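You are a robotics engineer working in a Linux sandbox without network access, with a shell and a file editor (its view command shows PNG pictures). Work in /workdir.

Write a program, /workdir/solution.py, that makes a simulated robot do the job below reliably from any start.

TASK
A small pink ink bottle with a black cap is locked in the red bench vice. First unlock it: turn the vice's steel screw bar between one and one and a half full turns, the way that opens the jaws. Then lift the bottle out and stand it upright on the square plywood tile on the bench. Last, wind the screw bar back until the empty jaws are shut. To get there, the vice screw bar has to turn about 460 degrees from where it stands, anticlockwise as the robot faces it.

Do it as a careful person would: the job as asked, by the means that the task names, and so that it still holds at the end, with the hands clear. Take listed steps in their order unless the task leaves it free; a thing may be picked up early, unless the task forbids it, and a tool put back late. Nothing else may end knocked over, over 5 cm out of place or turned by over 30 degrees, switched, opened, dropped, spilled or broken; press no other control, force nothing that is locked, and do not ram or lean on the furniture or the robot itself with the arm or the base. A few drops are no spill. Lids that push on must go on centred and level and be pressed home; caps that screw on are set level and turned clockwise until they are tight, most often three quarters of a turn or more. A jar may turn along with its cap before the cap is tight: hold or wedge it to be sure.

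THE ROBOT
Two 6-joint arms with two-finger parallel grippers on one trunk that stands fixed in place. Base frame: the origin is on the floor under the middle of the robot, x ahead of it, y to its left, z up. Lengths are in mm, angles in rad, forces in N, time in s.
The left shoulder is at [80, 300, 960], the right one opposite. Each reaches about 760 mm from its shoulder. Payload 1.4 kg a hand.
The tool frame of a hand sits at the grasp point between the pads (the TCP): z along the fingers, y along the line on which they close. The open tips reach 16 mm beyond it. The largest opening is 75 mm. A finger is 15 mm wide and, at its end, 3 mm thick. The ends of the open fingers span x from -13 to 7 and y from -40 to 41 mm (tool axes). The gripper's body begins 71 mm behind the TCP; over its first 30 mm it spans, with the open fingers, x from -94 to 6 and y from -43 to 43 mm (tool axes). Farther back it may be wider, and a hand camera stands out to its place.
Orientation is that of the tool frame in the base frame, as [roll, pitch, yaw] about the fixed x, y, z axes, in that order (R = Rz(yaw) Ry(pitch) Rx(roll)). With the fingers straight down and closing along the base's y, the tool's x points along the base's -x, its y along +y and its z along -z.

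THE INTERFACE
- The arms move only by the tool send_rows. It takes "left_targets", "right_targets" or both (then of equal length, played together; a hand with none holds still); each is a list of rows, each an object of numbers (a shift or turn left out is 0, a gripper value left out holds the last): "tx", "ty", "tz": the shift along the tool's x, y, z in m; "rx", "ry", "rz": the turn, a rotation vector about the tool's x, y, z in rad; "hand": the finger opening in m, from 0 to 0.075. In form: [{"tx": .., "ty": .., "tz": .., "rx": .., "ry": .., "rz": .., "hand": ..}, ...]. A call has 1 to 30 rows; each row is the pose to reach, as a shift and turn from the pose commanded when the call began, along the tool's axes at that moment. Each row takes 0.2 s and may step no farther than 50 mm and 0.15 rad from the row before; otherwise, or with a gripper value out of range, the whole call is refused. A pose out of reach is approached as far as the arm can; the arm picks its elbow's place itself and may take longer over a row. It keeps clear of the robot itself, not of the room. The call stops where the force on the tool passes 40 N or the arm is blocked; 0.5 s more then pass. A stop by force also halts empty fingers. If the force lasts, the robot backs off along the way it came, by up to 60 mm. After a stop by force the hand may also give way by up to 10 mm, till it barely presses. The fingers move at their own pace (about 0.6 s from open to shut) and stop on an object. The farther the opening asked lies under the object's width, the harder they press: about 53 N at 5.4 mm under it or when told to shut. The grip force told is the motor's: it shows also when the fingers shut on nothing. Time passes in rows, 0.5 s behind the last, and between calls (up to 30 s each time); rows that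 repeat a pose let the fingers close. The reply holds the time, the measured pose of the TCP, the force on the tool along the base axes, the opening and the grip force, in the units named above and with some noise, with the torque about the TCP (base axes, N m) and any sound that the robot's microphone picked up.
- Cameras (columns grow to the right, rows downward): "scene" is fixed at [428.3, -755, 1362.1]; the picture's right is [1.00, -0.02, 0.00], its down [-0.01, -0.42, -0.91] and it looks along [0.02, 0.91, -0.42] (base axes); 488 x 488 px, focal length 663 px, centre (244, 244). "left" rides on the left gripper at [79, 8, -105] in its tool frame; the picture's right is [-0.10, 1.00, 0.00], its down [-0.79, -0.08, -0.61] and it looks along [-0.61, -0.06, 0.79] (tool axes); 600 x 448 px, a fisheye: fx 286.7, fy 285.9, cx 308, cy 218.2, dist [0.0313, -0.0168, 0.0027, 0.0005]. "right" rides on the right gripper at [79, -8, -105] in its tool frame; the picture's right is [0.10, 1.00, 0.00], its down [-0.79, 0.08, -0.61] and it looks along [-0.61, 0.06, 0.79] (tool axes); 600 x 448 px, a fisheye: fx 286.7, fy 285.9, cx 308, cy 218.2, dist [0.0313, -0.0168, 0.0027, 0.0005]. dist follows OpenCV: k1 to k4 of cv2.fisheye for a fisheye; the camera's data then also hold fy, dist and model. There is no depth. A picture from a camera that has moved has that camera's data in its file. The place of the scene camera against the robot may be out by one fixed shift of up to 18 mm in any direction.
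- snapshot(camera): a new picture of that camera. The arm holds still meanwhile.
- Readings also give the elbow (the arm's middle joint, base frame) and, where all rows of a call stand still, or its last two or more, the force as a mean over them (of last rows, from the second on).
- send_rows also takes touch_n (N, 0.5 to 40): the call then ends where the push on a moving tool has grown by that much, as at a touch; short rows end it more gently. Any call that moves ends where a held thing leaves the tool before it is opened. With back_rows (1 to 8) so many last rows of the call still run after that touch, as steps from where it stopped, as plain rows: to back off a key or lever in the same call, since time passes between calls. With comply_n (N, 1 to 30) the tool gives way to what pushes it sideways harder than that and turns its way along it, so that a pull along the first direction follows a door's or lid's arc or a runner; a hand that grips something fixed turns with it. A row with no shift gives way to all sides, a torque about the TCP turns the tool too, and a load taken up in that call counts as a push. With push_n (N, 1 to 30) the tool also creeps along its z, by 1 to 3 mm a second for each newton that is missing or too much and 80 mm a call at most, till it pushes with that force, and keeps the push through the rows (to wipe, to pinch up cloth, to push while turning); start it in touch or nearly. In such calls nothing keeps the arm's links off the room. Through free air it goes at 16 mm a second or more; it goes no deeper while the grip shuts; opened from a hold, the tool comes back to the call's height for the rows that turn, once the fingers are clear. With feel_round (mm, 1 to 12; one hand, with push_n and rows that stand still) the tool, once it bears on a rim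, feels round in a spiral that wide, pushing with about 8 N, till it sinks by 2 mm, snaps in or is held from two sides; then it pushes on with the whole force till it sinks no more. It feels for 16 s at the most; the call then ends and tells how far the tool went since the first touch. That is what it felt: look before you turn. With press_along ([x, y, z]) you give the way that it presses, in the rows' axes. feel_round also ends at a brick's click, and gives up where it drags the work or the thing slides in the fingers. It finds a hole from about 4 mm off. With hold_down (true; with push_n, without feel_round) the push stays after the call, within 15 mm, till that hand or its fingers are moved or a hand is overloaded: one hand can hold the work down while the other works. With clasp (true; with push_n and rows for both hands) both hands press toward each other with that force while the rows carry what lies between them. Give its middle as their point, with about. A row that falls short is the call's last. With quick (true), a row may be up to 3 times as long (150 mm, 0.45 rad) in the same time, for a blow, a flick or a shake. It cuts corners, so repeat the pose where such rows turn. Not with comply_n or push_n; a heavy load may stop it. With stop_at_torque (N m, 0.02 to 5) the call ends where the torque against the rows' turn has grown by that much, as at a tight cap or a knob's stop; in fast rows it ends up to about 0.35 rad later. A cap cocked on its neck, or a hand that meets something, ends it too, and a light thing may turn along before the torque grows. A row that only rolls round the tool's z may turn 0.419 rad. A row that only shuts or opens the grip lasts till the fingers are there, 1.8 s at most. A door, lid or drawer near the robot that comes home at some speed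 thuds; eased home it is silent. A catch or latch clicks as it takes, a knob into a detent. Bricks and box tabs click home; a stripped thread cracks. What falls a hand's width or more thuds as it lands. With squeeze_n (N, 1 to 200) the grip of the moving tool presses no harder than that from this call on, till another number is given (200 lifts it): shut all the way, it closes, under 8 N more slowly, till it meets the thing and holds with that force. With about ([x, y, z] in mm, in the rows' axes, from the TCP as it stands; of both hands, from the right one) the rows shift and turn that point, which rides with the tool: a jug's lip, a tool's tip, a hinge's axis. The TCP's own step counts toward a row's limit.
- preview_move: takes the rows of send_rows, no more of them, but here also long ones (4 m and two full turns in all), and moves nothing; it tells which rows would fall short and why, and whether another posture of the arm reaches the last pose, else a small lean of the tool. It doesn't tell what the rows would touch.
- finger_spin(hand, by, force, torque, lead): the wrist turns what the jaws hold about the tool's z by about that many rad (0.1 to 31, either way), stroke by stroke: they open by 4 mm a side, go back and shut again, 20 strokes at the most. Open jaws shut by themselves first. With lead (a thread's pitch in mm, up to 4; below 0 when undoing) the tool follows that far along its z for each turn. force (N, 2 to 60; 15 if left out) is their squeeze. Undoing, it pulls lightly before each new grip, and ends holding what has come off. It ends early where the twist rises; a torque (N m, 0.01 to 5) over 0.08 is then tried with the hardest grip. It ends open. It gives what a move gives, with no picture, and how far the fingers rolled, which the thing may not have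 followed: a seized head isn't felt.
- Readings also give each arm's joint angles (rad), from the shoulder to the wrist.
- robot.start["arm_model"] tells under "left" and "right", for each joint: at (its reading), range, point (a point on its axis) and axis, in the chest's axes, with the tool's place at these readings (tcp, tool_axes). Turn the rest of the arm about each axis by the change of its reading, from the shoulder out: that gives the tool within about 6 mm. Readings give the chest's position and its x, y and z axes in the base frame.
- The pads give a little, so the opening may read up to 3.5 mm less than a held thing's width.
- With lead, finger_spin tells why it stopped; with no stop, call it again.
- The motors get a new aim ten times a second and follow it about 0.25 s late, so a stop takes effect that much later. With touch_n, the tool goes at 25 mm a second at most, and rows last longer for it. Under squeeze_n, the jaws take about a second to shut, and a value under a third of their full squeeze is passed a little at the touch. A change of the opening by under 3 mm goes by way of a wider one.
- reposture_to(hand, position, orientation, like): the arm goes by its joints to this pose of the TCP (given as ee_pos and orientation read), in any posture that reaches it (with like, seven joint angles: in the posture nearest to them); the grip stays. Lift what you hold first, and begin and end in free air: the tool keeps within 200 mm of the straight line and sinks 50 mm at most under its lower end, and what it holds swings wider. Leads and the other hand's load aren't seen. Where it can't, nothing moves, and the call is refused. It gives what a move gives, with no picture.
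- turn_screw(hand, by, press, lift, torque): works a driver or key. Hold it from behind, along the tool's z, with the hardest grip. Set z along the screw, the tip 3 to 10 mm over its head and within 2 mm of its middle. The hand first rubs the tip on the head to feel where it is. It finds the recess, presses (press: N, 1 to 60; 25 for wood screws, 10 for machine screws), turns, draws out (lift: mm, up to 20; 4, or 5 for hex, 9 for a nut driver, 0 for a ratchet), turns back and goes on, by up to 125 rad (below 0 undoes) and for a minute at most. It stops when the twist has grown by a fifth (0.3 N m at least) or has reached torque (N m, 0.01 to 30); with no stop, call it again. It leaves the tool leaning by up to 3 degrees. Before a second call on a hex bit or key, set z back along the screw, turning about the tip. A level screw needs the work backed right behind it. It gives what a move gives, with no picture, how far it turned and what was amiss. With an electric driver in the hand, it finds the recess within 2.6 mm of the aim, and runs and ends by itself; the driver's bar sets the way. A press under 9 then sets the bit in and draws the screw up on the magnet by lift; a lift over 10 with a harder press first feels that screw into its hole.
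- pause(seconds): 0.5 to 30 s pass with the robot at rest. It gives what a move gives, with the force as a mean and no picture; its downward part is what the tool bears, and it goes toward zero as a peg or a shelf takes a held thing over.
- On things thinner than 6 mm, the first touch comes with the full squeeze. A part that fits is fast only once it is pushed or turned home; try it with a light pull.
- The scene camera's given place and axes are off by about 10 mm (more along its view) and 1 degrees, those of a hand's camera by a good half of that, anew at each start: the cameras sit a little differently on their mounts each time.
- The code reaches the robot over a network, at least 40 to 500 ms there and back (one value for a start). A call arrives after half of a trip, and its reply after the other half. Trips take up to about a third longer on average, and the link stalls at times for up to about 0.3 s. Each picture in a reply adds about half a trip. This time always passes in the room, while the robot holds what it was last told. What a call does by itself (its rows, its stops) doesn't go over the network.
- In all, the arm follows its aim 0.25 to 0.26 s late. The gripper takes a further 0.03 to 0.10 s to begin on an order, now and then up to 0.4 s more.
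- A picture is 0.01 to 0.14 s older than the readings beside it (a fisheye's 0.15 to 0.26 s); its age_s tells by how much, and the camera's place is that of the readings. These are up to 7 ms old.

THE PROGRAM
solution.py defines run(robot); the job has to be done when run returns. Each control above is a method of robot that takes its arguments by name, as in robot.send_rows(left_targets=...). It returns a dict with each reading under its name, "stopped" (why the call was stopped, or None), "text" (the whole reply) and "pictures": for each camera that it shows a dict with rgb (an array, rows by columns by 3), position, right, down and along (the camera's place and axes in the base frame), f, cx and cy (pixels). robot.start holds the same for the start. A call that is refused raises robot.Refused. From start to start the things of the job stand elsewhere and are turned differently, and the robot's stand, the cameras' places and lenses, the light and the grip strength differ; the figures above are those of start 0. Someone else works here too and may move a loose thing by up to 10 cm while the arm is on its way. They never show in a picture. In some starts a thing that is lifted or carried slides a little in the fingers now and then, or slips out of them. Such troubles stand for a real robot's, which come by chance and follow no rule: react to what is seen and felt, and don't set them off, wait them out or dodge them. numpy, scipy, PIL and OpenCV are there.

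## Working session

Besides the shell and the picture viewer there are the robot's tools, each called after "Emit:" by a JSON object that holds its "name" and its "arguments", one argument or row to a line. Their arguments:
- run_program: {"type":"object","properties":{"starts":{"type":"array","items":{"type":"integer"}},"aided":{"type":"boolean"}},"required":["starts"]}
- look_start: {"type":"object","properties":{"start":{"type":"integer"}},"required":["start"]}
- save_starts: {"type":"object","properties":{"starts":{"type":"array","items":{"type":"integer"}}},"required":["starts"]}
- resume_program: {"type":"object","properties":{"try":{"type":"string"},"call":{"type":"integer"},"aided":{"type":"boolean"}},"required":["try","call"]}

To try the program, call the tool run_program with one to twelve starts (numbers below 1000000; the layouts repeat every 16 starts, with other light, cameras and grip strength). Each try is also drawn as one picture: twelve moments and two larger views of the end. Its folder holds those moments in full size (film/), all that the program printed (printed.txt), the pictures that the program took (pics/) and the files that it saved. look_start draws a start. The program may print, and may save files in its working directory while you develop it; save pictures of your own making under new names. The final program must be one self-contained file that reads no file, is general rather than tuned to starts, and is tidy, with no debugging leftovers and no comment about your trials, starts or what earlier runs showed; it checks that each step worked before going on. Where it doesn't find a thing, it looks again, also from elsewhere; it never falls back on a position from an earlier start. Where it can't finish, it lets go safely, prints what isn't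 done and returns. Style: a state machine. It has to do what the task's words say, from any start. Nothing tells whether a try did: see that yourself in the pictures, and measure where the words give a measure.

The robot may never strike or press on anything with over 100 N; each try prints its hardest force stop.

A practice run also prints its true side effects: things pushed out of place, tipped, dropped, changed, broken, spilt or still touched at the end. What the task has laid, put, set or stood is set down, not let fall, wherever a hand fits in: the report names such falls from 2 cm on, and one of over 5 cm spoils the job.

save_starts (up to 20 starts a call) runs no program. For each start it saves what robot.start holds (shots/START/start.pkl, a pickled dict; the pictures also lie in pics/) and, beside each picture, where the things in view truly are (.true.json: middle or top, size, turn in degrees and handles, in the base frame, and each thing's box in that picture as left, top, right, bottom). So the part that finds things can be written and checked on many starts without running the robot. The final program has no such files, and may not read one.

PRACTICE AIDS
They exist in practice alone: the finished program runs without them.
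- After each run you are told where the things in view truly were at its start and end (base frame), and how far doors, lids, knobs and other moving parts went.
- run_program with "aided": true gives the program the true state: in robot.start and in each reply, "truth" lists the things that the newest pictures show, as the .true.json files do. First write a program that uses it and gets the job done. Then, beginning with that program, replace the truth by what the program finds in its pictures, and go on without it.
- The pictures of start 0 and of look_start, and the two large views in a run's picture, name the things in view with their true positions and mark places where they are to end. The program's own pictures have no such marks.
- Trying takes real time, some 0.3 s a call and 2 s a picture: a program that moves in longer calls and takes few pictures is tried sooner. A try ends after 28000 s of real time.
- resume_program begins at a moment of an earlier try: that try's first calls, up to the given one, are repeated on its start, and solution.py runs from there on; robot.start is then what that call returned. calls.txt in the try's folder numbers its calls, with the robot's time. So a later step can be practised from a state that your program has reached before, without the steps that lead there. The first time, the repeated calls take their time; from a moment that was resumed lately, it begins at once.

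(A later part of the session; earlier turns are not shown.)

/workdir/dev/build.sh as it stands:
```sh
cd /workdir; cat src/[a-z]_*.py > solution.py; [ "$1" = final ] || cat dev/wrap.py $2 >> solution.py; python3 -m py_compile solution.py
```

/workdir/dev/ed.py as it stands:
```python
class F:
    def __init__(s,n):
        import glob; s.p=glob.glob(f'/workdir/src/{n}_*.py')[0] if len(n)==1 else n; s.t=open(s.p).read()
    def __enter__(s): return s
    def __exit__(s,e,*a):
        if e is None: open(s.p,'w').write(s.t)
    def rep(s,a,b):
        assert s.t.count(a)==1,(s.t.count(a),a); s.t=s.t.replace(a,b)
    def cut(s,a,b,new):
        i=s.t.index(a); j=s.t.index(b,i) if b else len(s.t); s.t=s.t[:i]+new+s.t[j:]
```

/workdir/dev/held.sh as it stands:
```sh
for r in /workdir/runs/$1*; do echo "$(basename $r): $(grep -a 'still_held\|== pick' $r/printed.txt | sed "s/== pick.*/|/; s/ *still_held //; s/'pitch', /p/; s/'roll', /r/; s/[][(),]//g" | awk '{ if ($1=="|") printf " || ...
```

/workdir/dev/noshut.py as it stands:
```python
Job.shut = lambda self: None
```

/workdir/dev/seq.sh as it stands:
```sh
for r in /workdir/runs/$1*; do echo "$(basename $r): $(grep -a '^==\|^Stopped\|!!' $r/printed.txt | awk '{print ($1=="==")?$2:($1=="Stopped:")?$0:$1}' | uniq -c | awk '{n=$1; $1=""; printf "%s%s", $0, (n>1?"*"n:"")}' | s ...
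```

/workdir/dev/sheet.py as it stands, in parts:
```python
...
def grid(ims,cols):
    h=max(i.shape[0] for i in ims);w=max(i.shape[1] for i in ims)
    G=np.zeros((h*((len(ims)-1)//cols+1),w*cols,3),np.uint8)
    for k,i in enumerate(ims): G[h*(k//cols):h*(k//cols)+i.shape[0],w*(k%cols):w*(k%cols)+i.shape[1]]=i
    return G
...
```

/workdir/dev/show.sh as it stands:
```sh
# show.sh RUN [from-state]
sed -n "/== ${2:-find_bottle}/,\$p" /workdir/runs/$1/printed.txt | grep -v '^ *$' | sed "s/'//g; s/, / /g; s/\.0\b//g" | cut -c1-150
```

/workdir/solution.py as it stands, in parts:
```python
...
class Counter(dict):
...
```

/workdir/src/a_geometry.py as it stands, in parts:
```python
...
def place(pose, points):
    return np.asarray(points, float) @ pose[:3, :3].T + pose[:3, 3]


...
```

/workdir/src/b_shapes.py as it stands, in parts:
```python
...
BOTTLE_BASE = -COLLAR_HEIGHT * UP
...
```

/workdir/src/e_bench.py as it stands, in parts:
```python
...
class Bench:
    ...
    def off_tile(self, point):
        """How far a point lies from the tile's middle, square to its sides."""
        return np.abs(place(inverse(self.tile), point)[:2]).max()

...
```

```bash
cd /workdir && sh dev/build.sh final && python3 - <<'E'
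import ast,re,collections
t=open('solution.py').read(); tree=ast.parse(t)
words=collections.Counter(re.findall(r'\w+',t))
names=set()
for n in ast.walk(tree):
    if isinstance(n,(ast.FunctionDef,ast.ClassDef)): names.add(n.name)
    if isinstance(n,ast.Name) and isinstance(n.ctx,ast.Store): names.add(n.id)
    if isinstance(n,ast.Attribute) and isinstance(n.ctx,ast.Store): names.add(n.attr)
print('once:',[n for n in names if words[n]<2])
for f in ast.walk(tree):
    if isinstance(f,ast.FunctionDef):
        st={n.id for n in ast.walk(f) if isinstance(n,ast.Name) and isinstance(n.ctx,ast.Store)}|{a.arg for a in f.args.args}
        ld={n.id for n in ast.walk(f) if isinstance(n,ast.Name) and isinstance(n.ctx,ast.Load)}
        if st-ld-{'_','self'}: print(f.name,st-ld)
print(re.findall(r'.*(?:open\(|truth|print\(|pickle).*',t))
E
grep -n -B3 -A1 '^# -----' solution.py | grep -c '^[0-9]*-$'; cp solution.py dev/bak/final_021.py; md5sum solution.py
```

```text
once: []
see_bottle {'guesses'}
['            print(f"Stopped: {trouble}. Not done: {undone}.")']
18
d428d1818b628f448057873b68214b64  solution.py
```

Emit:
{"name": "run_program", "arguments": {
  "starts": [46,47,48,49,50,51,52,53,54,55,56,57]
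}}

```text
start 46: the program ran to its end; ended at 398 s after 259 calls; force stops 0; side effects: none; picture: runs/021_start46/film.png
truly, at the start (base frame, mm): vice screw bar middle [462.0, -300.0, 946.0], turned to 2340.0 degrees (shut 0.0, open 200.0); settled ink bottle middle [553.0, -300.0, 1010.0], turned 0.0 degrees; plywood tile middle [641.0, -68.0, 904.0], turned -58.0 degrees; vice jaw middle [537.0, -300.0, 970.0], slid to 39.0 (shut 0.0, open 80.0); new ball bearing middle [716.0, 54.0, 906.0], turned -90.0 degrees
truly, at the end (base frame, mm): vice screw bar middle [501.0, -300.0, 946.0], turned to -0.0 degrees (shut 0.0, open 200.0); settled ink bottle middle [636.0, -67.0, 956.0], turned 22.0 degrees; plywood tile middle [641.0, -68.0, 904.0], turned -59.0 degrees; vice jaw middle [576.0, -300.0, 970.0], slid to -0.0 (shut 0.0, open 80.0)
truly, parts that move: vice screw bar turns from 0 (shut) to 200 (open) degrees: 2340 at the start, -0 to 2798.5 on the way, -0 at the end; vice jaw slides from 0 (shut) to 80 (open) mm: 39 at the start, 0 to 46.6 on the way, -0 at the end

start 47: the program ran to its end; ended at 439 s after 272 calls; force stops 0; side effects: none; picture: runs/021_start47/film.png
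truly, at the start (base frame, mm): vice screw bar middle [503.0, 8.0, 946.0], turned to 2340.0 degrees (shut 0.0, open 200.0); settled ink bottle middle [568.0, 73.0, 1010.0], turned 45.0 degrees; plywood tile middle [547.0, 359.0, 904.0], turned 41.0 degrees; new ball bearing middle [320.0, 551.0, 906.0], turned -45.0 degrees; vice jaw middle [556.0, 61.0, 970.0], slid to 39.0 (shut 0.0, open 80.0); damp filament spool middle [634.0, -648.0, 932.0], turned -135.0 degrees; new filament spool middle [824.0, -414.0, 932.0], turned -135.0 degrees
truly, at the end (base frame, mm): vice screw bar middle [531.0, 36.0, 946.0], turned to -0.0 degrees (shut 0.0, open 200.0); settled ink bottle middle [538.0, 358.0, 956.0], turned 77.0 degrees; plywood tile middle [547.0, 359.0, 904.0], turned 41.0 degrees; new ball bearing middle [320.0, 551.0, 906.0], turned -45.0 degrees; vice jaw middle [584.0, 89.0, 970.0], slid to 0.0 (shut 0.0, open 80.0); damp filament spool middle [634.0, -648.0, 932.0], turned -135.0 degrees
truly, parts that move: vice screw bar turns from 0 (shut) to 200 (open) degrees: 2340 at the start, -0 to 2796.3 on the way, -0 at the end; vice jaw slides from 0 (shut) to 80 (open) mm: 39 at the start, 0 to 46.6 on the way, 0 at the end

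start 48: the program ran to its end; ended at 411 s after 262 calls; force stops 0; side effects: none; picture: runs/021_start48/film.png
truly, at the start (base frame, mm): vice screw bar middle [462.0, -300.0, 946.0], turned to 2340.0 degrees (shut 0.0, open 200.0); settled ink bottle middle [553.0, -300.0, 1010.0], turned 0.0 degrees; plywood tile middle [609.0, 163.0, 904.0], turned 88.0 degrees; vice jaw middle [537.0, -300.0, 970.0], slid to 39.0 (shut 0.0, open 80.0); new ball bearing middle [716.0, 259.0, 906.0], turned -90.0 degrees
truly, at the end (base frame, mm): vice screw bar middle [501.0, -300.0, 946.0], turned to -0.0 degrees (shut 0.0, open 200.0); settled ink bottle middle [614.0, 166.0, 956.0], turned 43.0 degrees; plywood tile middle [611.0, 165.0, 904.0], turned 88.0 degrees; vice jaw middle [576.0, -300.0, 970.0], slid to 0.0 (shut 0.0, open 80.0); new ball bearing middle [716.0, 259.0, 906.0], turned -90.0 degrees
truly, parts that move: vice screw bar turns from 0 (shut) to 200 (open) degrees: 2340 at the start, -0 to 2800.2 on the way, -0 at the end; vice jaw slides from 0 (shut) to 80 (open) mm: 39 at the start, -0 to 46.7 on the way, 0 at the end

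start 49: the program ran to its end; ended at 425 s after 274 calls; force stops 0; side effects: none; picture: runs/021_start49/film.png
truly, at the start (base frame, mm): vice screw bar middle [574.0, 8.0, 946.0], turned to 2340.0 degrees (shut 0.0, open 200.0); settled ink bottle middle [638.0, 73.0, 1010.0], turned 45.0 degrees; plywood tile middle [619.0, 448.0, 904.0], turned -180.0 degrees; new ball bearing middle [531.0, 573.0, 906.0], turned -45.0 degrees; vice jaw middle [627.0, 61.0, 970.0], slid to 39.0 (shut 0.0, open 80.0)
truly, at the end (base frame, mm): vice screw bar middle [602.0, 36.0, 946.0], turned to -0.0 degrees (shut 0.0, open 200.0); settled ink bottle middle [609.0, 446.0, 956.0], turned 83.0 degrees; plywood tile middle [619.0, 448.0, 904.0], turned -180.0 degrees; new ball bearing middle [531.0, 573.0, 906.0], turned -45.0 degrees
truly, parts that move: vice screw bar turns from 0 (shut) to 200 (open) degrees: 2340 at the start, -0 to 2801.5 on the way, -0 at the end; vice jaw slides from 0 (shut) to 80 (open) mm: 39 at the start, -0 to 46.7 on the way, 0 at the end

start 50: the program ran to its end; ended at 402 s after 253 calls; force stops 0; side effects: none; picture: runs/021_start50/film.png
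truly, at the start (base frame, mm): vice screw bar middle [512.0, -300.0, 946.0], turned to 2340.0 degrees (shut 0.0, open 200.0); settled ink bottle middle [603.0, -300.0, 1010.0], turned 0.0 degrees; plywood tile middle [732.0, -83.0, 904.0], turned 164.0 degrees; damp filament spool middle [140.0, -856.0, 932.0], turned -180.0 degrees; new filament spool middle [440.0, -826.0, 932.0], turned -180.0 degrees; new ball bearing middle [766.0, 239.0, 906.0], turned -90.0 degrees
truly, at the end (base frame, mm): vice screw bar middle [551.0, -300.0, 946.0], turned to -0.0 degrees (shut 0.0, open 200.0); settled ink bottle middle [729.0, -83.0, 956.0], turned 18.0 degrees; plywood tile middle [732.0, -83.0, 904.0], turned 164.0 degrees; vice jaw middle [626.0, -300.0, 970.0], slid to -0.0 (shut 0.0, open 80.0)
truly, parts that move: vice screw bar turns from 0 (shut) to 200 (open) degrees: 2340 at the start, -0 to 2799 on the way, -0 at the end; vice jaw slides from 0 (shut) to 80 (open) mm: 39 at the start, -0 to 46.6 on the way, -0 at the end

start 51: the program ran to its end; ended at 387 s after 252 calls; force stops 0; side effects: none; picture: runs/021_start51/film.png
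truly, at the start (base frame, mm): vice screw bar middle [512.0, -300.0, 946.0], turned to 2340.0 degrees (shut 0.0, open 200.0); settled ink bottle middle [603.0, -300.0, 1010.0], turned 0.0 degrees; plywood tile middle [657.0, 8.0, 904.0], turned -179.0 degrees; damp filament spool middle [140.0, -856.0, 932.0], turned -180.0 degrees; new filament spool middle [440.0, -826.0, 932.0], turned -180.0 degrees; new ball bearing middle [766.0, 202.0, 906.0], turned -90.0 degrees
truly, at the end (base frame, mm): vice screw bar middle [551.0, -300.0, 946.0], turned to -0.0 degrees (shut 0.0, open 200.0); settled ink bottle middle [658.0, 9.0, 956.0], turned 27.0 degrees; plywood tile middle [657.0, 8.0, 904.0], turned -179.0 degrees; vice jaw middle [626.0, -300.0, 970.0], slid to -0.0 (shut 0.0, open 80.0)
truly, parts that move: vice screw bar turns from 0 (shut) to 200 (open) degrees: 2340 at the start, -0 to 2799.5 on the way, -0 at the end; vice jaw slides from 0 (shut) to 80 (open) mm: 39 at the start, 0 to 46.7 on the way, -0 at the end

start 52: the program ran to its end; ended at 406 s after 264 calls; force stops 0; side effects: none; picture: runs/021_start52/film.png
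truly, at the start (base frame, mm): vice screw bar middle [574.0, 79.0, 946.0], turned to 2340.0 degrees (shut 0.0, open 200.0); settled ink bottle middle [638.0, 143.0, 1010.0], turned 45.0 degrees; plywood tile middle [491.0, 364.0, 904.0], turned 143.0 degrees; new ball bearing middle [408.0, 521.0, 906.0], turned -45.0 degrees; vice jaw middle [627.0, 132.0, 970.0], slid to 39.0 (shut 0.0, open 80.0); damp filament spool middle [704.0, -577.0, 932.0], turned -135.0 degrees
truly, at the end (base frame, mm): vice screw bar middle [602.0, 107.0, 946.0], turned to -0.0 degrees (shut 0.0, open 200.0); settled ink bottle middle [488.0, 366.0, 956.0], turned 68.0 degrees; plywood tile middle [492.0, 364.0, 904.0], turned 143.0 degrees; new ball bearing middle [408.0, 521.0, 906.0], turned -45.0 degrees; vice jaw middle [654.0, 160.0, 970.0], slid to 0.0 (shut 0.0, open 80.0)
truly, parts that move: vice screw bar turns from 0 (shut) to 200 (open) degrees: 2340 at the start, -0 to 2801.1 on the way, -0 at the end; vice jaw slides from 0 (shut) to 80 (open) mm: 39 at the start, 0 to 46.7 on the way, 0 at the end

start 53: the program ran to its end; ended at 456 s after 304 calls; force stops 0; side effects: none; picture: runs/021_start53/film.png
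truly, at the start (base frame, mm): vice screw bar middle [612.0, -200.0, 946.0], turned to 2340.0 degrees (shut 0.0, open 200.0); settled ink bottle middle [703.0, -200.0, 1010.0], turned 0.0 degrees; plywood tile middle [821.0, 152.0, 904.0], turned 177.0 degrees; vice jaw middle [687.0, -200.0, 970.0], slid to 39.0 (shut 0.0, open 80.0)
truly, at the end (base frame, mm): vice screw bar middle [651.0, -200.0, 946.0], turned to -0.0 degrees (shut 0.0, open 200.0); settled ink bottle middle [815.0, 158.0, 956.0], turned 24.0 degrees; plywood tile middle [821.0, 152.0, 904.0], turned 177.0 degrees; damp filament spool middle [240.0, -756.0, 932.0], turned -180.0 degrees; new filament spool middle [540.0, -726.0, 932.0], turned -180.0 degrees
truly, parts that move: vice screw bar turns from 0 (shut) to 200 (open) degrees: 2340 at the start, -0 to 2801.9 on the way, -0 at the end; vice jaw slides from 0 (shut) to 80 (open) mm: 39 at the start, -0 to 46.7 on the way, -0 at the end

start 54: the program ran to its end; ended at 456 s after 267 calls; force stops 0; side effects: none; picture: runs/021_start54/film.png
truly, at the start (base frame, mm): vice screw bar middle [574.0, -62.0, 946.0], turned to 2340.0 degrees (shut 0.0, open 200.0); settled ink bottle middle [638.0, 2.0, 1010.0], turned 45.0 degrees; plywood tile middle [670.0, 242.0, 904.0], turned -153.0 degrees; new ball bearing middle [486.0, 385.0, 906.0], turned -45.0 degrees; vice jaw middle [627.0, -9.0, 970.0], slid to 39.0 (shut 0.0, open 80.0)
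truly, at the end (base frame, mm): vice screw bar middle [602.0, -35.0, 946.0], turned to -0.0 degrees (shut 0.0, open 200.0); settled ink bottle middle [666.0, 243.0, 956.0], turned 69.0 degrees; plywood tile middle [670.0, 242.0, 904.0], turned -153.0 degrees; new ball bearing middle [486.0, 385.0, 906.0], turned -45.0 degrees
truly, parts that move: vice screw bar turns from 0 (shut) to 200 (open) degrees: 2340 at the start, -0 to 2801.8 on the way, -0 at the end; vice jaw slides from 0 (shut) to 80 (open) mm: 39 at the start, -0 to 46.7 on the way, -0 at the end

start 55: the program ran to its end; ended at 409 s after 268 calls; force stops 0; side effects: none; picture: runs/021_start55/film.png
truly, at the start (base frame, mm): vice screw bar middle [609.0, 114.0, 946.0], turned to 2340.0 degrees (shut 0.0, open 200.0); settled ink bottle middle [674.0, 179.0, 1010.0], turned 45.0 degrees; plywood tile middle [494.0, 456.0, 904.0], turned -146.0 degrees; new ball bearing middle [455.0, 569.0, 906.0], turned -45.0 degrees; vice jaw middle [662.0, 167.0, 970.0], slid to 39.0 (shut 0.0, open 80.0); damp filament spool middle [740.0, -542.0, 932.0], turned -135.0 degrees
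truly, at the end (base frame, mm): vice screw bar middle [637.0, 142.0, 946.0], turned to -0.0 degrees (shut 0.0, open 200.0); settled ink bottle middle [500.0, 459.0, 956.0], turned 75.0 degrees; plywood tile middle [494.0, 456.0, 904.0], turned -146.0 degrees; new ball bearing middle [455.0, 569.0, 906.0], turned -45.0 degrees; vice jaw middle [690.0, 195.0, 970.0], slid to 0.0 (shut 0.0, open 80.0)
truly, parts that move: vice screw bar turns from 0 (shut) to 200 (open) degrees: 2340 at the start, -0 to 2801.1 on the way, -0 at the end; vice jaw slides from 0 (shut) to 80 (open) mm: 39 at the start, 0 to 46.7 on the way, 0 at the end

start 56: the program ran to its end; ended at 450 s after 294 calls; force stops 0; side effects: none; picture: runs/021_start56/film.png
truly, at the start (base frame, mm): vice screw bar middle [512.0, -300.0, 946.0], turned to 2340.0 degrees (shut 0.0, open 200.0); settled ink bottle middle [603.0, -300.0, 1010.0], turned 0.0 degrees; plywood tile middle [781.0, 16.0, 904.0], turned 91.0 degrees; damp filament spool middle [140.0, -856.0, 932.0], turned -180.0 degrees; new filament spool middle [440.0, -826.0, 932.0], turned -180.0 degrees
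truly, at the end (base frame, mm): vice screw bar middle [551.0, -300.0, 946.0], turned to -0.0 degrees (shut 0.0, open 200.0); settled ink bottle middle [761.0, 23.0, 956.0], turned 27.0 degrees; plywood tile middle [785.0, 15.0, 904.0], turned 90.0 degrees; vice jaw middle [626.0, -300.0, 970.0], slid to -0.0 (shut 0.0, open 80.0)
truly, parts that move: vice screw bar turns from 0 (shut) to 200 (open) degrees: 2340 at the start, -0 to 2799.3 on the way, -0 at the end; vice jaw slides from 0 (shut) to 80 (open) mm: 39 at the start, 0 to 46.7 on the way, -0 at the end

start 57: the program ran to its end; ended at 449 s after 252 calls; force stops 0; side effects: none; picture: runs/021_start57/film.png
truly, at the start (base frame, mm): vice screw bar middle [462.0, -300.0, 946.0], turned to 2340.0 degrees (shut 0.0, open 200.0); settled ink bottle middle [553.0, -300.0, 1010.0], turned 0.0 degrees; plywood tile middle [706.0, -117.0, 904.0], turned -31.0 degrees; vice jaw middle [537.0, -300.0, 970.0], slid to 39.0 (shut 0.0, open 80.0); new ball bearing middle [716.0, 182.0, 906.0], turned -90.0 degrees
truly, at the end (base frame, mm): vice screw bar middle [501.0, -300.0, 946.0], turned to -0.0 degrees (shut 0.0, open 200.0); settled ink bottle middle [707.0, -119.0, 956.0], turned 16.0 degrees; plywood tile middle [706.0, -117.0, 904.0], turned -31.0 degrees; vice jaw middle [576.0, -300.0, 970.0], slid to -0.0 (shut 0.0, open 80.0)
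truly, parts that move: vice screw bar turns from 0 (shut) to 200 (open) degrees: 2340 at the start, -0 to 2794.8 on the way, -0 at the end; vice jaw slides from 0 (shut) to 80 (open) mm: 39 at the start, -0 to 46.6 on the way, -0 at the end
```

```bash
cd /workdir && cat runs/021*/printed.txt | head; head -c 900 runs/021_start56/calls.txt; grep -c . runs/021_start56/calls.txt; sh dev/build.sh dev dev/noshut.py
```

```text
1 2.6 s send_rows
2 2.7 s snapshot
3 4.3 s send_rows
4 4.4 s snapshot
5 7.7 s send_rows
6 7.8 s snapshot
7 9.8 s send_rows
8 9.9 s snapshot
9 10.2 s snapshot
10 14.6 s send_rows
11 14.6 s snapshot
12 18.4 s send_rows
13 18.4 s snapshot
14 20.0 s send_rows
15 21.2 s send_rows
16 22.4 s send_rows
17 22.4 s snapshot
18 24.1 s send_rows
19 25.6 s send_rows
20 28.2 s send_rows
21 29.8 s send_rows
22 31.2 s send_rows
23 34.0 s send_rows
24 35.0 s send_rows
25 35.1 s snapshot
26 36.7 s send_rows
27 38.3 s send_rows
28 41.1 s send_rows
29 42.7 s send_rows
30 44.1 s send_rows
31 46.9 s send_rows
32 47.9 s send_rows
33 48.0 s snapshot
34 49.6 s send_rows
35 51.2 s send_rows
36 53.1 s send_rows
37 54.7 s send_rows
38 56.1 s send_rows
39 57.3 s send_rows
40 61.1 s send_rows
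41 62.6 s send_rows
42 62.7 s snapshot
43 64.2 s send_rows
44 64.3 s snapshot
45 66.8 s send_rows
46 66.9 s snapshot
47 70.9 s 294
```

Emit:
{"name": "run_program", "arguments": {
  "starts": [56,48,72,88],
  "aided": true
}}

```text
start 56: the program ran to its end; ended at 187 s after 128 calls; force stops 0; side effects: none; picture: runs/022_start56/film.png
truly, at the start (base frame, mm): vice screw bar middle [512.0, -300.0, 946.0], turned to 2340.0 degrees (shut 0.0, open 200.0); settled ink bottle middle [603.0, -300.0, 1010.0], turned 0.0 degrees; plywood tile middle [781.0, 16.0, 904.0], turned 91.0 degrees; damp filament spool middle [140.0, -856.0, 932.0], turned -180.0 degrees; new filament spool middle [440.0, -826.0, 932.0], turned -180.0 degrees
truly, at the end (base frame, mm): vice screw bar middle [504.0, -300.0, 946.0], turned to 2799.5 degrees (shut 0.0, open 200.0); settled ink bottle middle [774.0, 21.0, 956.0], turned 31.0 degrees; plywood tile middle [781.0, 16.0, 904.0], turned 91.0 degrees; vice jaw middle [579.0, -300.0, 970.0], slid to 46.7 (shut 0.0, open 80.0)
truly, parts that move: vice screw bar turns from 0 (shut) to 200 (open) degrees: 2340 at the start, 2340 to 2799.5 on the way, 2799.5 at the end; vice jaw slides from 0 (shut) to 80 (open) mm: 39 at the start, 39 to 46.7 on the way, 46.7 at the end

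start 48: the program ran to its end; ended at 146 s after 100 calls; force stops 0; side effects: none; picture: runs/022_start48/film.png
truly, at the start (base frame, mm): vice screw bar middle [462.0, -300.0, 946.0], turned to 2340.0 degrees (shut 0.0, open 200.0); settled ink bottle middle [553.0, -300.0, 1010.0], turned 0.0 degrees; plywood tile middle [609.0, 163.0, 904.0], turned 88.0 degrees; vice jaw middle [537.0, -300.0, 970.0], slid to 39.0 (shut 0.0, open 80.0); new ball bearing middle [716.0, 259.0, 906.0], turned -90.0 degrees
truly, at the end (base frame, mm): vice screw bar middle [454.0, -300.0, 946.0], turned to 2800.3 degrees (shut 0.0, open 200.0); settled ink bottle middle [608.0, 164.0, 956.0], turned 42.0 degrees; plywood tile middle [609.0, 163.0, 904.0], turned 88.0 degrees; vice jaw middle [529.0, -300.0, 970.0], slid to 46.7 (shut 0.0, open 80.0); new ball bearing middle [716.0, 259.0, 906.0], turned -90.0 degrees
truly, parts that move: vice screw bar turns from 0 (shut) to 200 (open) degrees: 2340 at the start, 2340 to 2800.3 on the way, 2800.3 at the end; vice jaw slides from 0 (shut) to 80 (open) mm: 39 at the start, 39 to 46.7 on the way, 46.7 at the end

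start 72: the program ran to its end; ended at 186 s after 123 calls; force stops 0; side effects: none; picture: runs/022_start72/film.png
truly, at the start (base frame, mm): vice screw bar middle [512.0, -300.0, 946.0], turned to 2340.0 degrees (shut 0.0, open 200.0); settled ink bottle middle [603.0, -300.0, 1010.0], turned 0.0 degrees; plywood tile middle [781.0, 16.0, 904.0], turned 91.0 degrees; damp filament spool middle [140.0, -856.0, 932.0], turned -180.0 degrees; new filament spool middle [440.0, -826.0, 932.0], turned -180.0 degrees
truly, at the end (base frame, mm): vice screw bar middle [504.0, -300.0, 946.0], turned to 2799.6 degrees (shut 0.0, open 200.0); settled ink bottle middle [775.0, 18.0, 956.0], turned 31.0 degrees; plywood tile middle [781.0, 16.0, 904.0], turned 91.0 degrees; vice jaw middle [579.0, -300.0, 970.0], slid to 46.7 (shut 0.0, open 80.0)
truly, parts that move: vice screw bar turns from 0 (shut) to 200 (open) degrees: 2340 at the start, 2340 to 2799.6 on the way, 2799.6 at the end; vice jaw slides from 0 (shut) to 80 (open) mm: 39 at the start, 39 to 46.7 on the way, 46.7 at the end

start 88: the program ran to its end; ended at 236 s after 160 calls; force stops 0; side effects: none; picture: runs/022_start88/film.png
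truly, at the start (base frame, mm): vice screw bar middle [512.0, -300.0, 946.0], turned to 2340.0 degrees (shut 0.0, open 200.0); settled ink bottle middle [603.0, -300.0, 1010.0], turned 0.0 degrees; plywood tile middle [781.0, 16.0, 904.0], turned 91.0 degrees; vice jaw middle [587.0, -300.0, 970.0], slid to 39.0 (shut 0.0, open 80.0)
truly, at the end (base frame, mm): vice screw bar middle [504.0, -300.0, 946.0], turned to 2798.3 degrees (shut 0.0, open 200.0); settled ink bottle middle [782.0, 23.0, 956.0], turned 33.0 degrees; plywood tile middle [781.0, 16.0, 904.0], turned 91.0 degrees; vice jaw middle [579.0, -300.0, 970.0], slid to 46.6 (shut 0.0, open 80.0)
truly, parts that move: vice screw bar turns from 0 (shut) to 200 (open) degrees: 2340 at the start, 2340 to 2798.3 on the way, 2798.3 at the end; vice jaw slides from 0 (shut) to 80 (open) mm: 39 at the start, 39 to 46.6 on the way, 46.6 at the end
```

```bash
cd /workdir && ls runs/021_start56/pics | grep png | tr '\n' ' '; echo; sh dev/seq.sh 022; sh dev/held.sh 022; for r in 022_start56 022_start72 022_start88 019_start40 019_start37 019_start45; do echo "-- $r"; sh dev/show.sh $r check_tile | grep -v 'fit_vice\|==\|find_tile' | head -11 | tail -10 | sed 's/(d tile.*//'; done
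```

```text
000_left.png 000_right.png 000_scene.png 002_left.png 004_left.png 007_right.png 009_right.png 010_scene.png 012_right.png 015_right.png 019_right.png 030_right.png 040_right.png 051_right.png 053_right.png 056_scene.png 058_left.png 062_right.png 065_right.png 067_right.png 069_right.png 078_right.png 089_right.png 097_right.png 103_right.png 107_left.png 109_left.png 112_left.png 114_left.png 126_left.png 131_left.png 132_left.png 142_left.png 148_left.png 152_right.png 156_right.png 166_right.png 175_right.png 186_right.png 197_right.png 207_right.png 217_right.png 227_right.png 238_right.png 247_right.png 256_right.png 264_right.png 273_right.png 282_right.png 291_right.png 301_right.png 313_right.png 315_right.png 319_right.png 331_right.png 333_right.png 
022_start48:  unlock*3 c_unlocked f_bottle f_tile take_stock plan pick carry c_tile aim set_down c_placed take_stock
022_start56:  unlock*3 c_unlocked f_bottle f_tile take_stock plan pick carry aim set_down c_placed take_stock plan pick carry c_tile aim set_down c_placed take_stock
022_start72:  unlock*3 c_unlocked f_bottle f_tile take_stock plan pick carry aim set_down c_placed take_stock plan pick carry c_tile aim set_down c_placed take_stock
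022_start88:  unlock*3 c_unlocked f_bottle f_tile take_stock plan pick carry aim set_down c_placed take_stock plan pick carry set_down c_placed take_stock plan pick carry c_tile aim set_down c_placed take_stock
022_start48:  || [20 x6 z1 p25] [20 x7 z0 p26] [20 x7 z1 p23] 
022_start56:  || [20 x3 z2 p31] [20 x6 z2 p31] [20 x6 z2 p30]  || [20 x3 z1 p32] [20 x4 z1 p32] [20 x3 z1 p31] 
022_start72:  || [20 x3 z3 p32] [20 x3 z2 p32] [20 x3 z3 p31]  || [19 x5 z2 p31] [19 x5 z3 p30] [19 x6 z2 p31] 
022_start88:  || [19 x3 z6 p30] [19 x4 z5 p30] [19 x4 z4 p30]  || [9 x18 z23 p25] [9 x18 z24 p23]  || [20 x3 z3 p31] [20 x6 z3 p31] [20 x6 z4 p30] 
-- 022_start56
  [113l] (bottle [706 46 982] 13) 
  [114l] (bottle [706 46 982] 13) 
      still_held 19.5 ([3.5 0.2 0.9] pitch 32 roll 1)
      stand left (([759.8 42.6 983.4] yaw -20 pitch 14) 16)
      settle [ 0.2 -0.2 -0.3  0.2  0.2  0.3] z 1001.1
      sink True ([761.3 41.8 983.4] yaw -20 pitch 10.1) base [785.1  33.7 916.4]
  [122l] (bottle [760 27 960] 18) 
      still_held 19.5 ([3.4 0.2 1.3] pitch 31 roll 1)
  [127l] (bottle [774 21 956] 0) 
      see_bottle 0.54 ([788 33.1 977] yaw -55 pitch -89.7)
-- 022_start72
  [108l] (bottle [705 44 978] 12) 
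  [109l] (bottle [705 44 979] 13) 
      still_held 19.1 ([5.2 -0 3.3] pitch 30 roll 1)
      stand left (([765.3 25.3 985.6] yaw -21 pitch 12.5) 10)
      settle [-0.2 -0.6 -1.8  0.1  0.4 -0. ] z 1001.7
      sink True ([765.9 23.9 984.9] yaw -21 pitch 10.6) base [788.9  14.8 915. ]
  [117l] (bottle [761 23 960] 17) 
      still_held 19.1 ([5.5 0.1 2] pitch 31 roll 1)
  [122l] (bottle [775 18 956] 0) 
      see_bottle 0.54 ([791.9 14.3 977] yaw -12 pitch -89.7)
-- 022_start88
  [145l] (bottle [712 45 968] 11) 
  [146l] (bottle [712 45 969] 11) 
      still_held 19.5 ([5.6 0.3 3.3] pitch 31 roll 0)
      stand left (([726.6 35 986] yaw -22 pitch 13.1) 7)
      settle [ 0.5 -0.2  0.7  0.1  0.   0.1] z 1004.7
      sink True ([728.7 34.3 985.9] yaw -21 pitch 10.5) base [752.6  25.2 915.9]
  [154l] (bottle [765 29 960] 17) 
      still_held 19.5 ([5.6 0.2 3.6] pitch 30 roll 0)
  [159l] (bottle [782 23 956] 0) 
      see_bottle 0.52 ([758.5 24.3 977] yaw -73 pitch -89.7)
-- 019_start40
  [109l] (bottle [712 47 976] 12) 
      still_held 19.7 ([3.3 0 1.5] pitch 31 roll 1)
      stand left (([730.3 28.1 983.3] yaw -22 pitch 13.7) 16)
      settle [-1.6  0.1 -0.3  0.2  0.2 -0.4] z 1001
      sink True ([726.4 28 982.4] yaw -22 pitch 12.2) base [747.6  19.7 914.5]
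  [116l] (bottle [756 30 960] 16) 
      still_held 19.7 ([3.6 0 0.7] pitch 32 roll 1)
  [121l] (bottle [767 26 956] 0) 
      see_bottle 0.48 ([757.5 18.2 972] yaw -18 pitch -89.8)
  [124r] (bottle [767 26 956] 0) 
-- 019_start37
  [115l] (bottle [756 165 973] 4) 
      still_held 19.7 ([2.1 0 5.1] pitch 20 roll 1)
      stand left (([806.3 150.1 982.2] yaw -11 pitch 13) 4)
      settle [-0.1  0.5 -5.7  0.1  0.6  0.1] z 994.4
      sink True ([803.3 150.8 981.6] yaw -11 pitch 11.9) base [817.7 148.  911.2]
  [125l] (bottle [802 157 959] 8) 
      still_held 19.7 ([2.2 0 4.7] pitch 21 roll 0)
  [130l] (bottle [809 155 956] 0) 
      see_bottle 0.64 ([824.7 148.2 973.8] yaw -37 pitch -89.6)
  [133r] (bottle [809 155 956] 0) 
-- 019_start45
  [78r] (bottle [698 -54 984] 14) 
      still_held 19.5 ([3.7 0 1.6] pitch 30 roll 0)
      stand right (([751.9 -31.1 983.8] yaw 21 pitch 12.4) 7)
      settle [ 0.  -0.5 -2.  -0.1  0.5  0.1] z 999.7
      sink True ([752.8 -30.6 985.1] yaw 21 pitch 10.9) base [774.3 -22.3 916.8]
  [86r] (bottle [752 -30 960] 17) 
      still_held 19.5 ([3.8 0 1.4] pitch 30 roll 0)
  [91r] (bottle [766 -25 956] 0) 
      see_bottle 0.56 ([781.3 -22 974.4] yaw -19 pitch -89.8)
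  [93r] (bottle [766 -25 956] 0) 
```

```bash
cd /workdir/dev && python3 - <<'E'
import cv2,sheet
ims=[]
for n in ('126_left','131_left','142_left','148_left'):
    im=cv2.imread(f'/workdir/runs/021_start56/pics/{n}.png')[::-1,::-1].copy(); cv2.putText(im,n,(5,25),0,0.8,(0,255,0),2); ims.append(im)
cv2.imwrite('z.png',sheet.grid(ims,2))
E
```

```text
(no output)
```

View /workdir/dev/z.png

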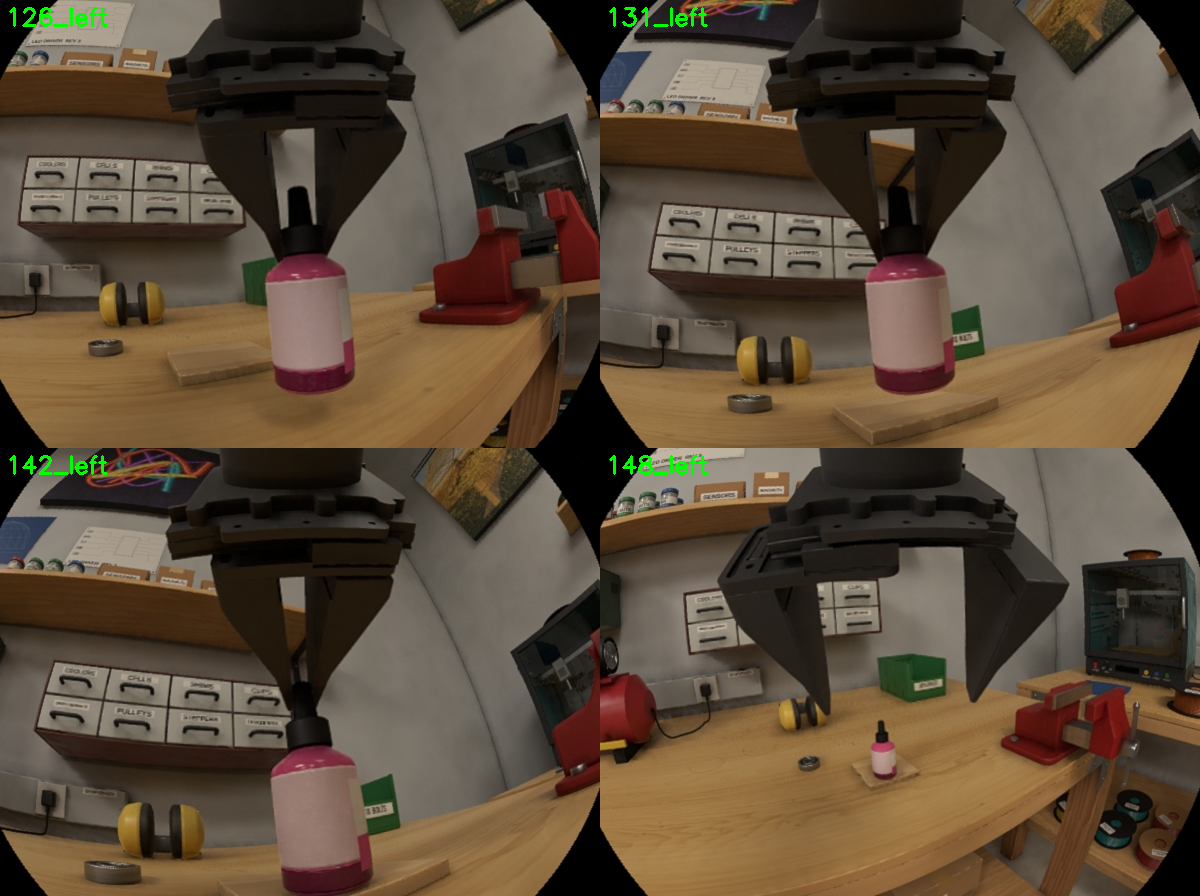

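```bash
cd /workdir/dev && python3 - <<'E'
from ed import F
with F('z') as f:
    f.rep("max(short + 12, 22, self.allowance + 3)","max(short + 6, 18, self.allowance + 3)")
    f.rep("""        self.placed = (bench.bottle_stands
                       and bench.off_tile(place(bench.bottle, BOTTLE_BASE)) < self.allowance + 2)
""","""        self.placed = (bench.bottle_stands
                       and bench.off_tile(place(bench.bottle, BOTTLE_BASE)) < self.allowance)
""")
E
cd .. && sh dev/build.sh dev dev/noshut.py
```

```text
(no output)
```

Emit:
{"name": "run_program", "arguments": {
  "starts": [101,104,109,107,106,117,120,125,98,97,103,108],
  "aided": true
}}

```text
start 101: the program ran to its end; ended at 205 s after 135 calls; force stops 0; side effects: none; picture: runs/023_start101/film.png
truly, at the start (base frame, mm): vice screw bar middle [612.0, -200.0, 946.0], turned to 2340.0 degrees (shut 0.0, open 200.0); settled ink bottle middle [703.0, -200.0, 1010.0], turned 0.0 degrees; plywood tile middle [821.0, 152.0, 904.0], turned 177.0 degrees; vice jaw middle [687.0, -200.0, 970.0], slid to 39.0 (shut 0.0, open 80.0)
truly, at the end (base frame, mm): vice screw bar middle [604.0, -200.0, 946.0], turned to 2800.2 degrees (shut 0.0, open 200.0); settled ink bottle middle [810.0, 152.0, 956.0], turned 31.0 degrees; plywood tile middle [821.0, 152.0, 904.0], turned 177.0 degrees; vice jaw middle [679.0, -200.0, 970.0], slid to 46.7 (shut 0.0, open 80.0); damp filament spool middle [240.0, -756.0, 932.0], turned -180.0 degrees
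truly, parts that move: vice screw bar turns from 0 (shut) to 200 (open) degrees: 2340 at the start, 2340 to 2800.2 on the way, 2800.2 at the end; vice jaw slides from 0 (shut) to 80 (open) mm: 39 at the start, 39 to 46.7 on the way, 46.7 at the end

start 104: the program ran to its end; ended at 308 s after 181 calls; force stops 0; side effects: none; picture: runs/023_start104/film.png
truly, at the start (base frame, mm): vice screw bar middle [512.0, -300.0, 946.0], turned to 2340.0 degrees (shut 0.0, open 200.0); settled ink bottle middle [603.0, -300.0, 1010.0], turned 0.0 degrees; plywood tile middle [781.0, 16.0, 904.0], turned 91.0 degrees; vice jaw middle [587.0, -300.0, 970.0], slid to 39.0 (shut 0.0, open 80.0)
truly, at the end (base frame, mm): vice screw bar middle [504.0, -300.0, 946.0], turned to 2799.4 degrees (shut 0.0, open 200.0); settled ink bottle middle [779.0, 22.0, 956.0], turned 29.0 degrees; plywood tile middle [781.0, 16.0, 904.0], turned 91.0 degrees; vice jaw middle [579.0, -300.0, 970.0], slid to 46.7 (shut 0.0, open 80.0)
truly, parts that move: vice screw bar turns from 0 (shut) to 200 (open) degrees: 2340 at the start, 2340 to 2799.4 on the way, 2799.4 at the end; vice jaw slides from 0 (shut) to 80 (open) mm: 39 at the start, 39 to 46.7 on the way, 46.7 at the end

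start 109: the program ran to its end; ended at 144 s after 95 calls; force stops 0; side effects: none; picture: runs/023_start109/film.png
truly, at the start (base frame, mm): vice screw bar middle [462.0, -300.0, 946.0], turned to 2340.0 degrees (shut 0.0, open 200.0); settled ink bottle middle [553.0, -300.0, 1010.0], turned 0.0 degrees; plywood tile middle [775.0, -22.0, 904.0], turned -132.0 degrees; vice jaw middle [537.0, -300.0, 970.0], slid to 39.0 (shut 0.0, open 80.0); new ball bearing middle [761.0, 130.0, 906.0], turned -90.0 degrees
truly, at the end (base frame, mm): vice screw bar middle [454.0, -300.0, 946.0], turned to 2798.0 degrees (shut 0.0, open 200.0); settled ink bottle middle [764.0, -27.0, 956.0], turned 22.0 degrees; plywood tile middle [775.0, -22.0, 904.0], turned -132.0 degrees; vice jaw middle [529.0, -300.0, 970.0], slid to 46.6 (shut 0.0, open 80.0); new filament spool middle [390.0, -826.0, 932.0], turned -180.0 degrees
truly, parts that move: vice screw bar turns from 0 (shut) to 200 (open) degrees: 2340 at the start, 2340 to 2798 on the way, 2798 at the end; vice jaw slides from 0 (shut) to 80 (open) mm: 39 at the start, 39 to 46.6 on the way, 46.6 at the end

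start 107: the program ran to its end; ended at 184 s after 125 calls; force stops 0; side effects: none; picture: runs/023_start107/film.png
truly, at the start (base frame, mm): vice screw bar middle [562.0, -150.0, 946.0], turned to 2340.0 degrees (shut 0.0, open 200.0); settled ink bottle middle [653.0, -150.0, 1010.0], turned 0.0 degrees; plywood tile middle [695.0, 258.0, 904.0], turned 40.0 degrees; vice jaw middle [637.0, -150.0, 970.0], slid to 39.0 (shut 0.0, open 80.0); new filament spool middle [490.0, -676.0, 932.0], turned -180.0 degrees; new ball bearing middle [816.0, 340.0, 906.0], turned -90.0 degrees
truly, at the end (base frame, mm): vice screw bar middle [554.0, -150.0, 946.0], turned to 2799.8 degrees (shut 0.0, open 200.0); settled ink bottle middle [698.0, 259.0, 956.0], turned 28.0 degrees; plywood tile middle [695.0, 258.0, 904.0], turned 40.0 degrees; new filament spool middle [490.0, -676.0, 932.0], turned -180.0 degrees; damp filament spool middle [190.0, -706.0, 932.0], turned -180.0 degrees; vice jaw middle [629.0, -150.0, 970.0], slid to 46.7 (shut 0.0, open 80.0)
truly, parts that move: vice screw bar turns from 0 (shut) to 200 (open) degrees: 2340 at the start, 2340 to 2799.8 on the way, 2799.8 at the end; vice jaw slides from 0 (shut) to 80 (open) mm: 39 at the start, 39 to 46.7 on the way, 46.7 at the end

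start 106: the program ran to its end; ended at 150 s after 98 calls; force stops 0; side effects: none; picture: runs/023_start106/film.png
truly, at the start (base frame, mm): vice screw bar middle [562.0, -350.0, 946.0], turned to 2340.0 degrees (shut 0.0, open 200.0); settled ink bottle middle [653.0, -350.0, 1010.0], turned 0.0 degrees; plywood tile middle [699.0, 25.0, 904.0], turned -86.0 degrees; damp filament spool middle [190.0, -906.0, 932.0], turned -180.0 degrees; new filament spool middle [490.0, -876.0, 932.0], turned -180.0 degrees; new ball bearing middle [816.0, 259.0, 906.0], turned -90.0 degrees
truly, at the end (base frame, mm): vice screw bar middle [554.0, -350.0, 946.0], turned to 2800.3 degrees (shut 0.0, open 200.0); settled ink bottle middle [696.0, 23.0, 956.0], turned 33.0 degrees; plywood tile middle [699.0, 25.0, 904.0], turned -86.0 degrees; vice jaw middle [629.0, -350.0, 970.0], slid to 46.7 (shut 0.0, open 80.0)
truly, parts that move: vice screw bar turns from 0 (shut) to 200 (open) degrees: 2340 at the start, 2340 to 2800.3 on the way, 2800.3 at the end; vice jaw slides from 0 (shut) to 80 (open) mm: 39 at the start, 39 to 46.7 on the way, 46.7 at the end

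start 117: the program ran to its end; ended at 195 s after 130 calls; force stops 0; side effects: none; picture: runs/023_start117/film.png
truly, at the start (base frame, mm): vice screw bar middle [612.0, -200.0, 946.0], turned to 2340.0 degrees (shut 0.0, open 200.0); settled ink bottle middle [703.0, -200.0, 1010.0], turned 0.0 degrees; plywood tile middle [821.0, 152.0, 904.0], turned 177.0 degrees; vice jaw middle [687.0, -200.0, 970.0], slid to 39.0 (shut 0.0, open 80.0)
truly, at the end (base frame, mm): vice screw bar middle [604.0, -200.0, 946.0], turned to 2801.1 degrees (shut 0.0, open 200.0); settled ink bottle middle [801.0, 152.0, 956.0], turned 32.0 degrees; plywood tile middle [831.0, 150.0, 904.0], turned 176.0 degrees; damp filament spool middle [240.0, -756.0, 932.0], turned -180.0 degrees; new filament spool middle [540.0, -726.0, 932.0], turned -180.0 degrees; vice jaw middle [679.0, -200.0, 970.0], slid to 46.7 (shut 0.0, open 80.0)
truly, parts that move: vice screw bar turns from 0 (shut) to 200 (open) degrees: 2340 at the start, 2340 to 2801.1 on the way, 2801.1 at the end; vice jaw slides from 0 (shut) to 80 (open) mm: 39 at the start, 39 to 46.7 on the way, 46.7 at the end

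start 120: the program ran to its end; ended at 193 s after 128 calls; force stops 0; side effects: none; picture: runs/023_start120/film.png
truly, at the start (base frame, mm): vice screw bar middle [512.0, -300.0, 946.0], turned to 2340.0 degrees (shut 0.0, open 200.0); settled ink bottle middle [603.0, -300.0, 1010.0], turned 0.0 degrees; plywood tile middle [781.0, 16.0, 904.0], turned 91.0 degrees; vice jaw middle [587.0, -300.0, 970.0], slid to 39.0 (shut 0.0, open 80.0)
truly, at the end (base frame, mm): vice screw bar middle [504.0, -300.0, 946.0], turned to 2797.7 degrees (shut 0.0, open 200.0); settled ink bottle middle [774.0, 24.0, 956.0], turned 32.0 degrees; plywood tile middle [781.0, 16.0, 904.0], turned 91.0 degrees; vice jaw middle [579.0, -300.0, 970.0], slid to 46.6 (shut 0.0, open 80.0)
truly, parts that move: vice screw bar turns from 0 (shut) to 200 (open) degrees: 2340 at the start, 2340 to 2797.7 on the way, 2797.7 at the end; vice jaw slides from 0 (shut) to 80 (open) mm: 39 at the start, 39 to 46.6 on the way, 46.6 at the end

start 125: the program ran to its end; ended at 180 s after 94 calls; force stops 0; side effects: none; picture: runs/023_start125/film.png
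truly, at the start (base frame, mm): vice screw bar middle [462.0, -300.0, 946.0], turned to 2340.0 degrees (shut 0.0, open 200.0); settled ink bottle middle [553.0, -300.0, 1010.0], turned 0.0 degrees; plywood tile middle [775.0, -22.0, 904.0], turned -132.0 degrees; vice jaw middle [537.0, -300.0, 970.0], slid to 39.0 (shut 0.0, open 80.0); new ball bearing middle [761.0, 130.0, 906.0], turned -90.0 degrees
truly, at the end (base frame, mm): vice screw bar middle [454.0, -300.0, 946.0], turned to 2797.4 degrees (shut 0.0, open 200.0); settled ink bottle middle [766.0, -24.0, 956.0], turned 22.0 degrees; plywood tile middle [775.0, -22.0, 904.0], turned -132.0 degrees; vice jaw middle [529.0, -300.0, 970.0], slid to 46.6 (shut 0.0, open 80.0)
truly, parts that move: vice screw bar turns from 0 (shut) to 200 (open) degrees: 2340 at the start, 2340 to 2797.4 on the way, 2797.4 at the end; vice jaw slides from 0 (shut) to 80 (open) mm: 39 at the start, 39 to 46.6 on the way, 46.6 at the end

start 98: the program ran to its end; ended at 134 s after 92 calls; force stops 0; side effects: none; picture: runs/023_start98/film.png
truly, at the start (base frame, mm): vice screw bar middle [512.0, -300.0, 946.0], turned to 2340.0 degrees (shut 0.0, open 200.0); settled ink bottle middle [603.0, -300.0, 1010.0], turned 0.0 degrees; plywood tile middle [732.0, -83.0, 904.0], turned 164.0 degrees; damp filament spool middle [140.0, -856.0, 932.0], turned -180.0 degrees; new filament spool middle [440.0, -826.0, 932.0], turned -180.0 degrees; new ball bearing middle [766.0, 239.0, 906.0], turned -90.0 degrees
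truly, at the end (base frame, mm): vice screw bar middle [504.0, -300.0, 946.0], turned to 2798.5 degrees (shut 0.0, open 200.0); settled ink bottle middle [725.0, -81.0, 956.0], turned 19.0 degrees; plywood tile middle [732.0, -83.0, 904.0], turned 164.0 degrees; vice jaw middle [579.0, -300.0, 970.0], slid to 46.6 (shut 0.0, open 80.0)
truly, parts that move: vice screw bar turns from 0 (shut) to 200 (open) degrees: 2340 at the start, 2340 to 2798.8 on the way, 2798.5 at the end; vice jaw slides from 0 (shut) to 80 (open) mm: 39 at the start, 39 to 46.6 on the way, 46.6 at the end

start 97: the program ran to its end; ended at 152 s after 94 calls; force stops 0; side effects: none; picture: runs/023_start97/film.png
truly, at the start (base frame, mm): vice screw bar middle [574.0, 8.0, 946.0], turned to 2340.0 degrees (shut 0.0, open 200.0); settled ink bottle middle [638.0, 73.0, 1010.0], turned 45.0 degrees; plywood tile middle [619.0, 448.0, 904.0], turned -180.0 degrees; new ball bearing middle [531.0, 573.0, 906.0], turned -45.0 degrees; vice jaw middle [627.0, 61.0, 970.0], slid to 39.0 (shut 0.0, open 80.0)
truly, at the end (base frame, mm): vice screw bar middle [569.0, 3.0, 946.0], turned to 2799.3 degrees (shut 0.0, open 200.0); settled ink bottle middle [612.0, 448.0, 956.0], turned 81.0 degrees; plywood tile middle [619.0, 448.0, 904.0], turned -180.0 degrees; new ball bearing middle [531.0, 573.0, 906.0], turned -45.0 degrees
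truly, parts that move: vice screw bar turns from 0 (shut) to 200 (open) degrees: 2340 at the start, 2340 to 2799.5 on the way, 2799.3 at the end; vice jaw slides from 0 (shut) to 80 (open) mm: 39 at the start, 39 to 46.7 on the way, 46.7 at the end

start 103: the program ran to its end; ended at 143 s after 95 calls; force stops 0; side effects: none; picture: runs/023_start103/film.png
truly, at the start (base frame, mm): vice screw bar middle [609.0, 114.0, 946.0], turned to 2340.0 degrees (shut 0.0, open 200.0); settled ink bottle middle [674.0, 179.0, 1010.0], turned 45.0 degrees; plywood tile middle [494.0, 456.0, 904.0], turned -146.0 degrees; new ball bearing middle [455.0, 569.0, 906.0], turned -45.0 degrees; vice jaw middle [662.0, 167.0, 970.0], slid to 39.0 (shut 0.0, open 80.0); damp filament spool middle [740.0, -542.0, 932.0], turned -135.0 degrees
truly, at the end (base frame, mm): vice screw bar middle [604.0, 109.0, 946.0], turned to 2799.3 degrees (shut 0.0, open 200.0); settled ink bottle middle [495.0, 457.0, 956.0], turned 74.0 degrees; plywood tile middle [494.0, 456.0, 904.0], turned -146.0 degrees; new ball bearing middle [455.0, 569.0, 906.0], turned -45.0 degrees; vice jaw middle [657.0, 162.0, 970.0], slid to 46.7 (shut 0.0, open 80.0); resin beaker middle [379.0, -832.0, 970.0], turned -135.0 degrees
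truly, parts that move: vice screw bar turns from 0 (shut) to 200 (open) degrees: 2340 at the start, 2340 to 2799.3 on the way, 2799.3 at the end; vice jaw slides from 0 (shut) to 80 (open) mm: 39 at the start, 39 to 46.7 on the way, 46.7 at the end

start 108: the program ran to its end; ended at 176 s after 94 calls; force stops 0; side effects: none; picture: runs/023_start108/film.png
truly, at the start (base frame, mm): vice screw bar middle [462.0, -300.0, 946.0], turned to 2340.0 degrees (shut 0.0, open 200.0); settled ink bottle middle [553.0, -300.0, 1010.0], turned 0.0 degrees; plywood tile middle [683.0, 147.0, 904.0], turned 16.0 degrees; vice jaw middle [537.0, -300.0, 970.0], slid to 39.0 (shut 0.0, open 80.0); new ball bearing middle [716.0, 320.0, 906.0], turned -90.0 degrees
truly, at the end (base frame, mm): vice screw bar middle [454.0, -300.0, 946.0], turned to 2798.8 degrees (shut 0.0, open 200.0); settled ink bottle middle [671.0, 133.0, 956.0], turned 38.0 degrees; plywood tile middle [683.0, 147.0, 904.0], turned 16.0 degrees; vice jaw middle [529.0, -300.0, 970.0], slid to 46.6 (shut 0.0, open 80.0); new ball bearing middle [716.0, 320.0, 906.0], turned -90.0 degrees
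truly, parts that move: vice screw bar turns from 0 (shut) to 200 (open) degrees: 2340 at the start, 2340 to 2798.8 on the way, 2798.8 at the end; vice jaw slides from 0 (shut) to 80 (open) mm: 39 at the start, 39 to 46.6 on the way, 46.6 at the end
```

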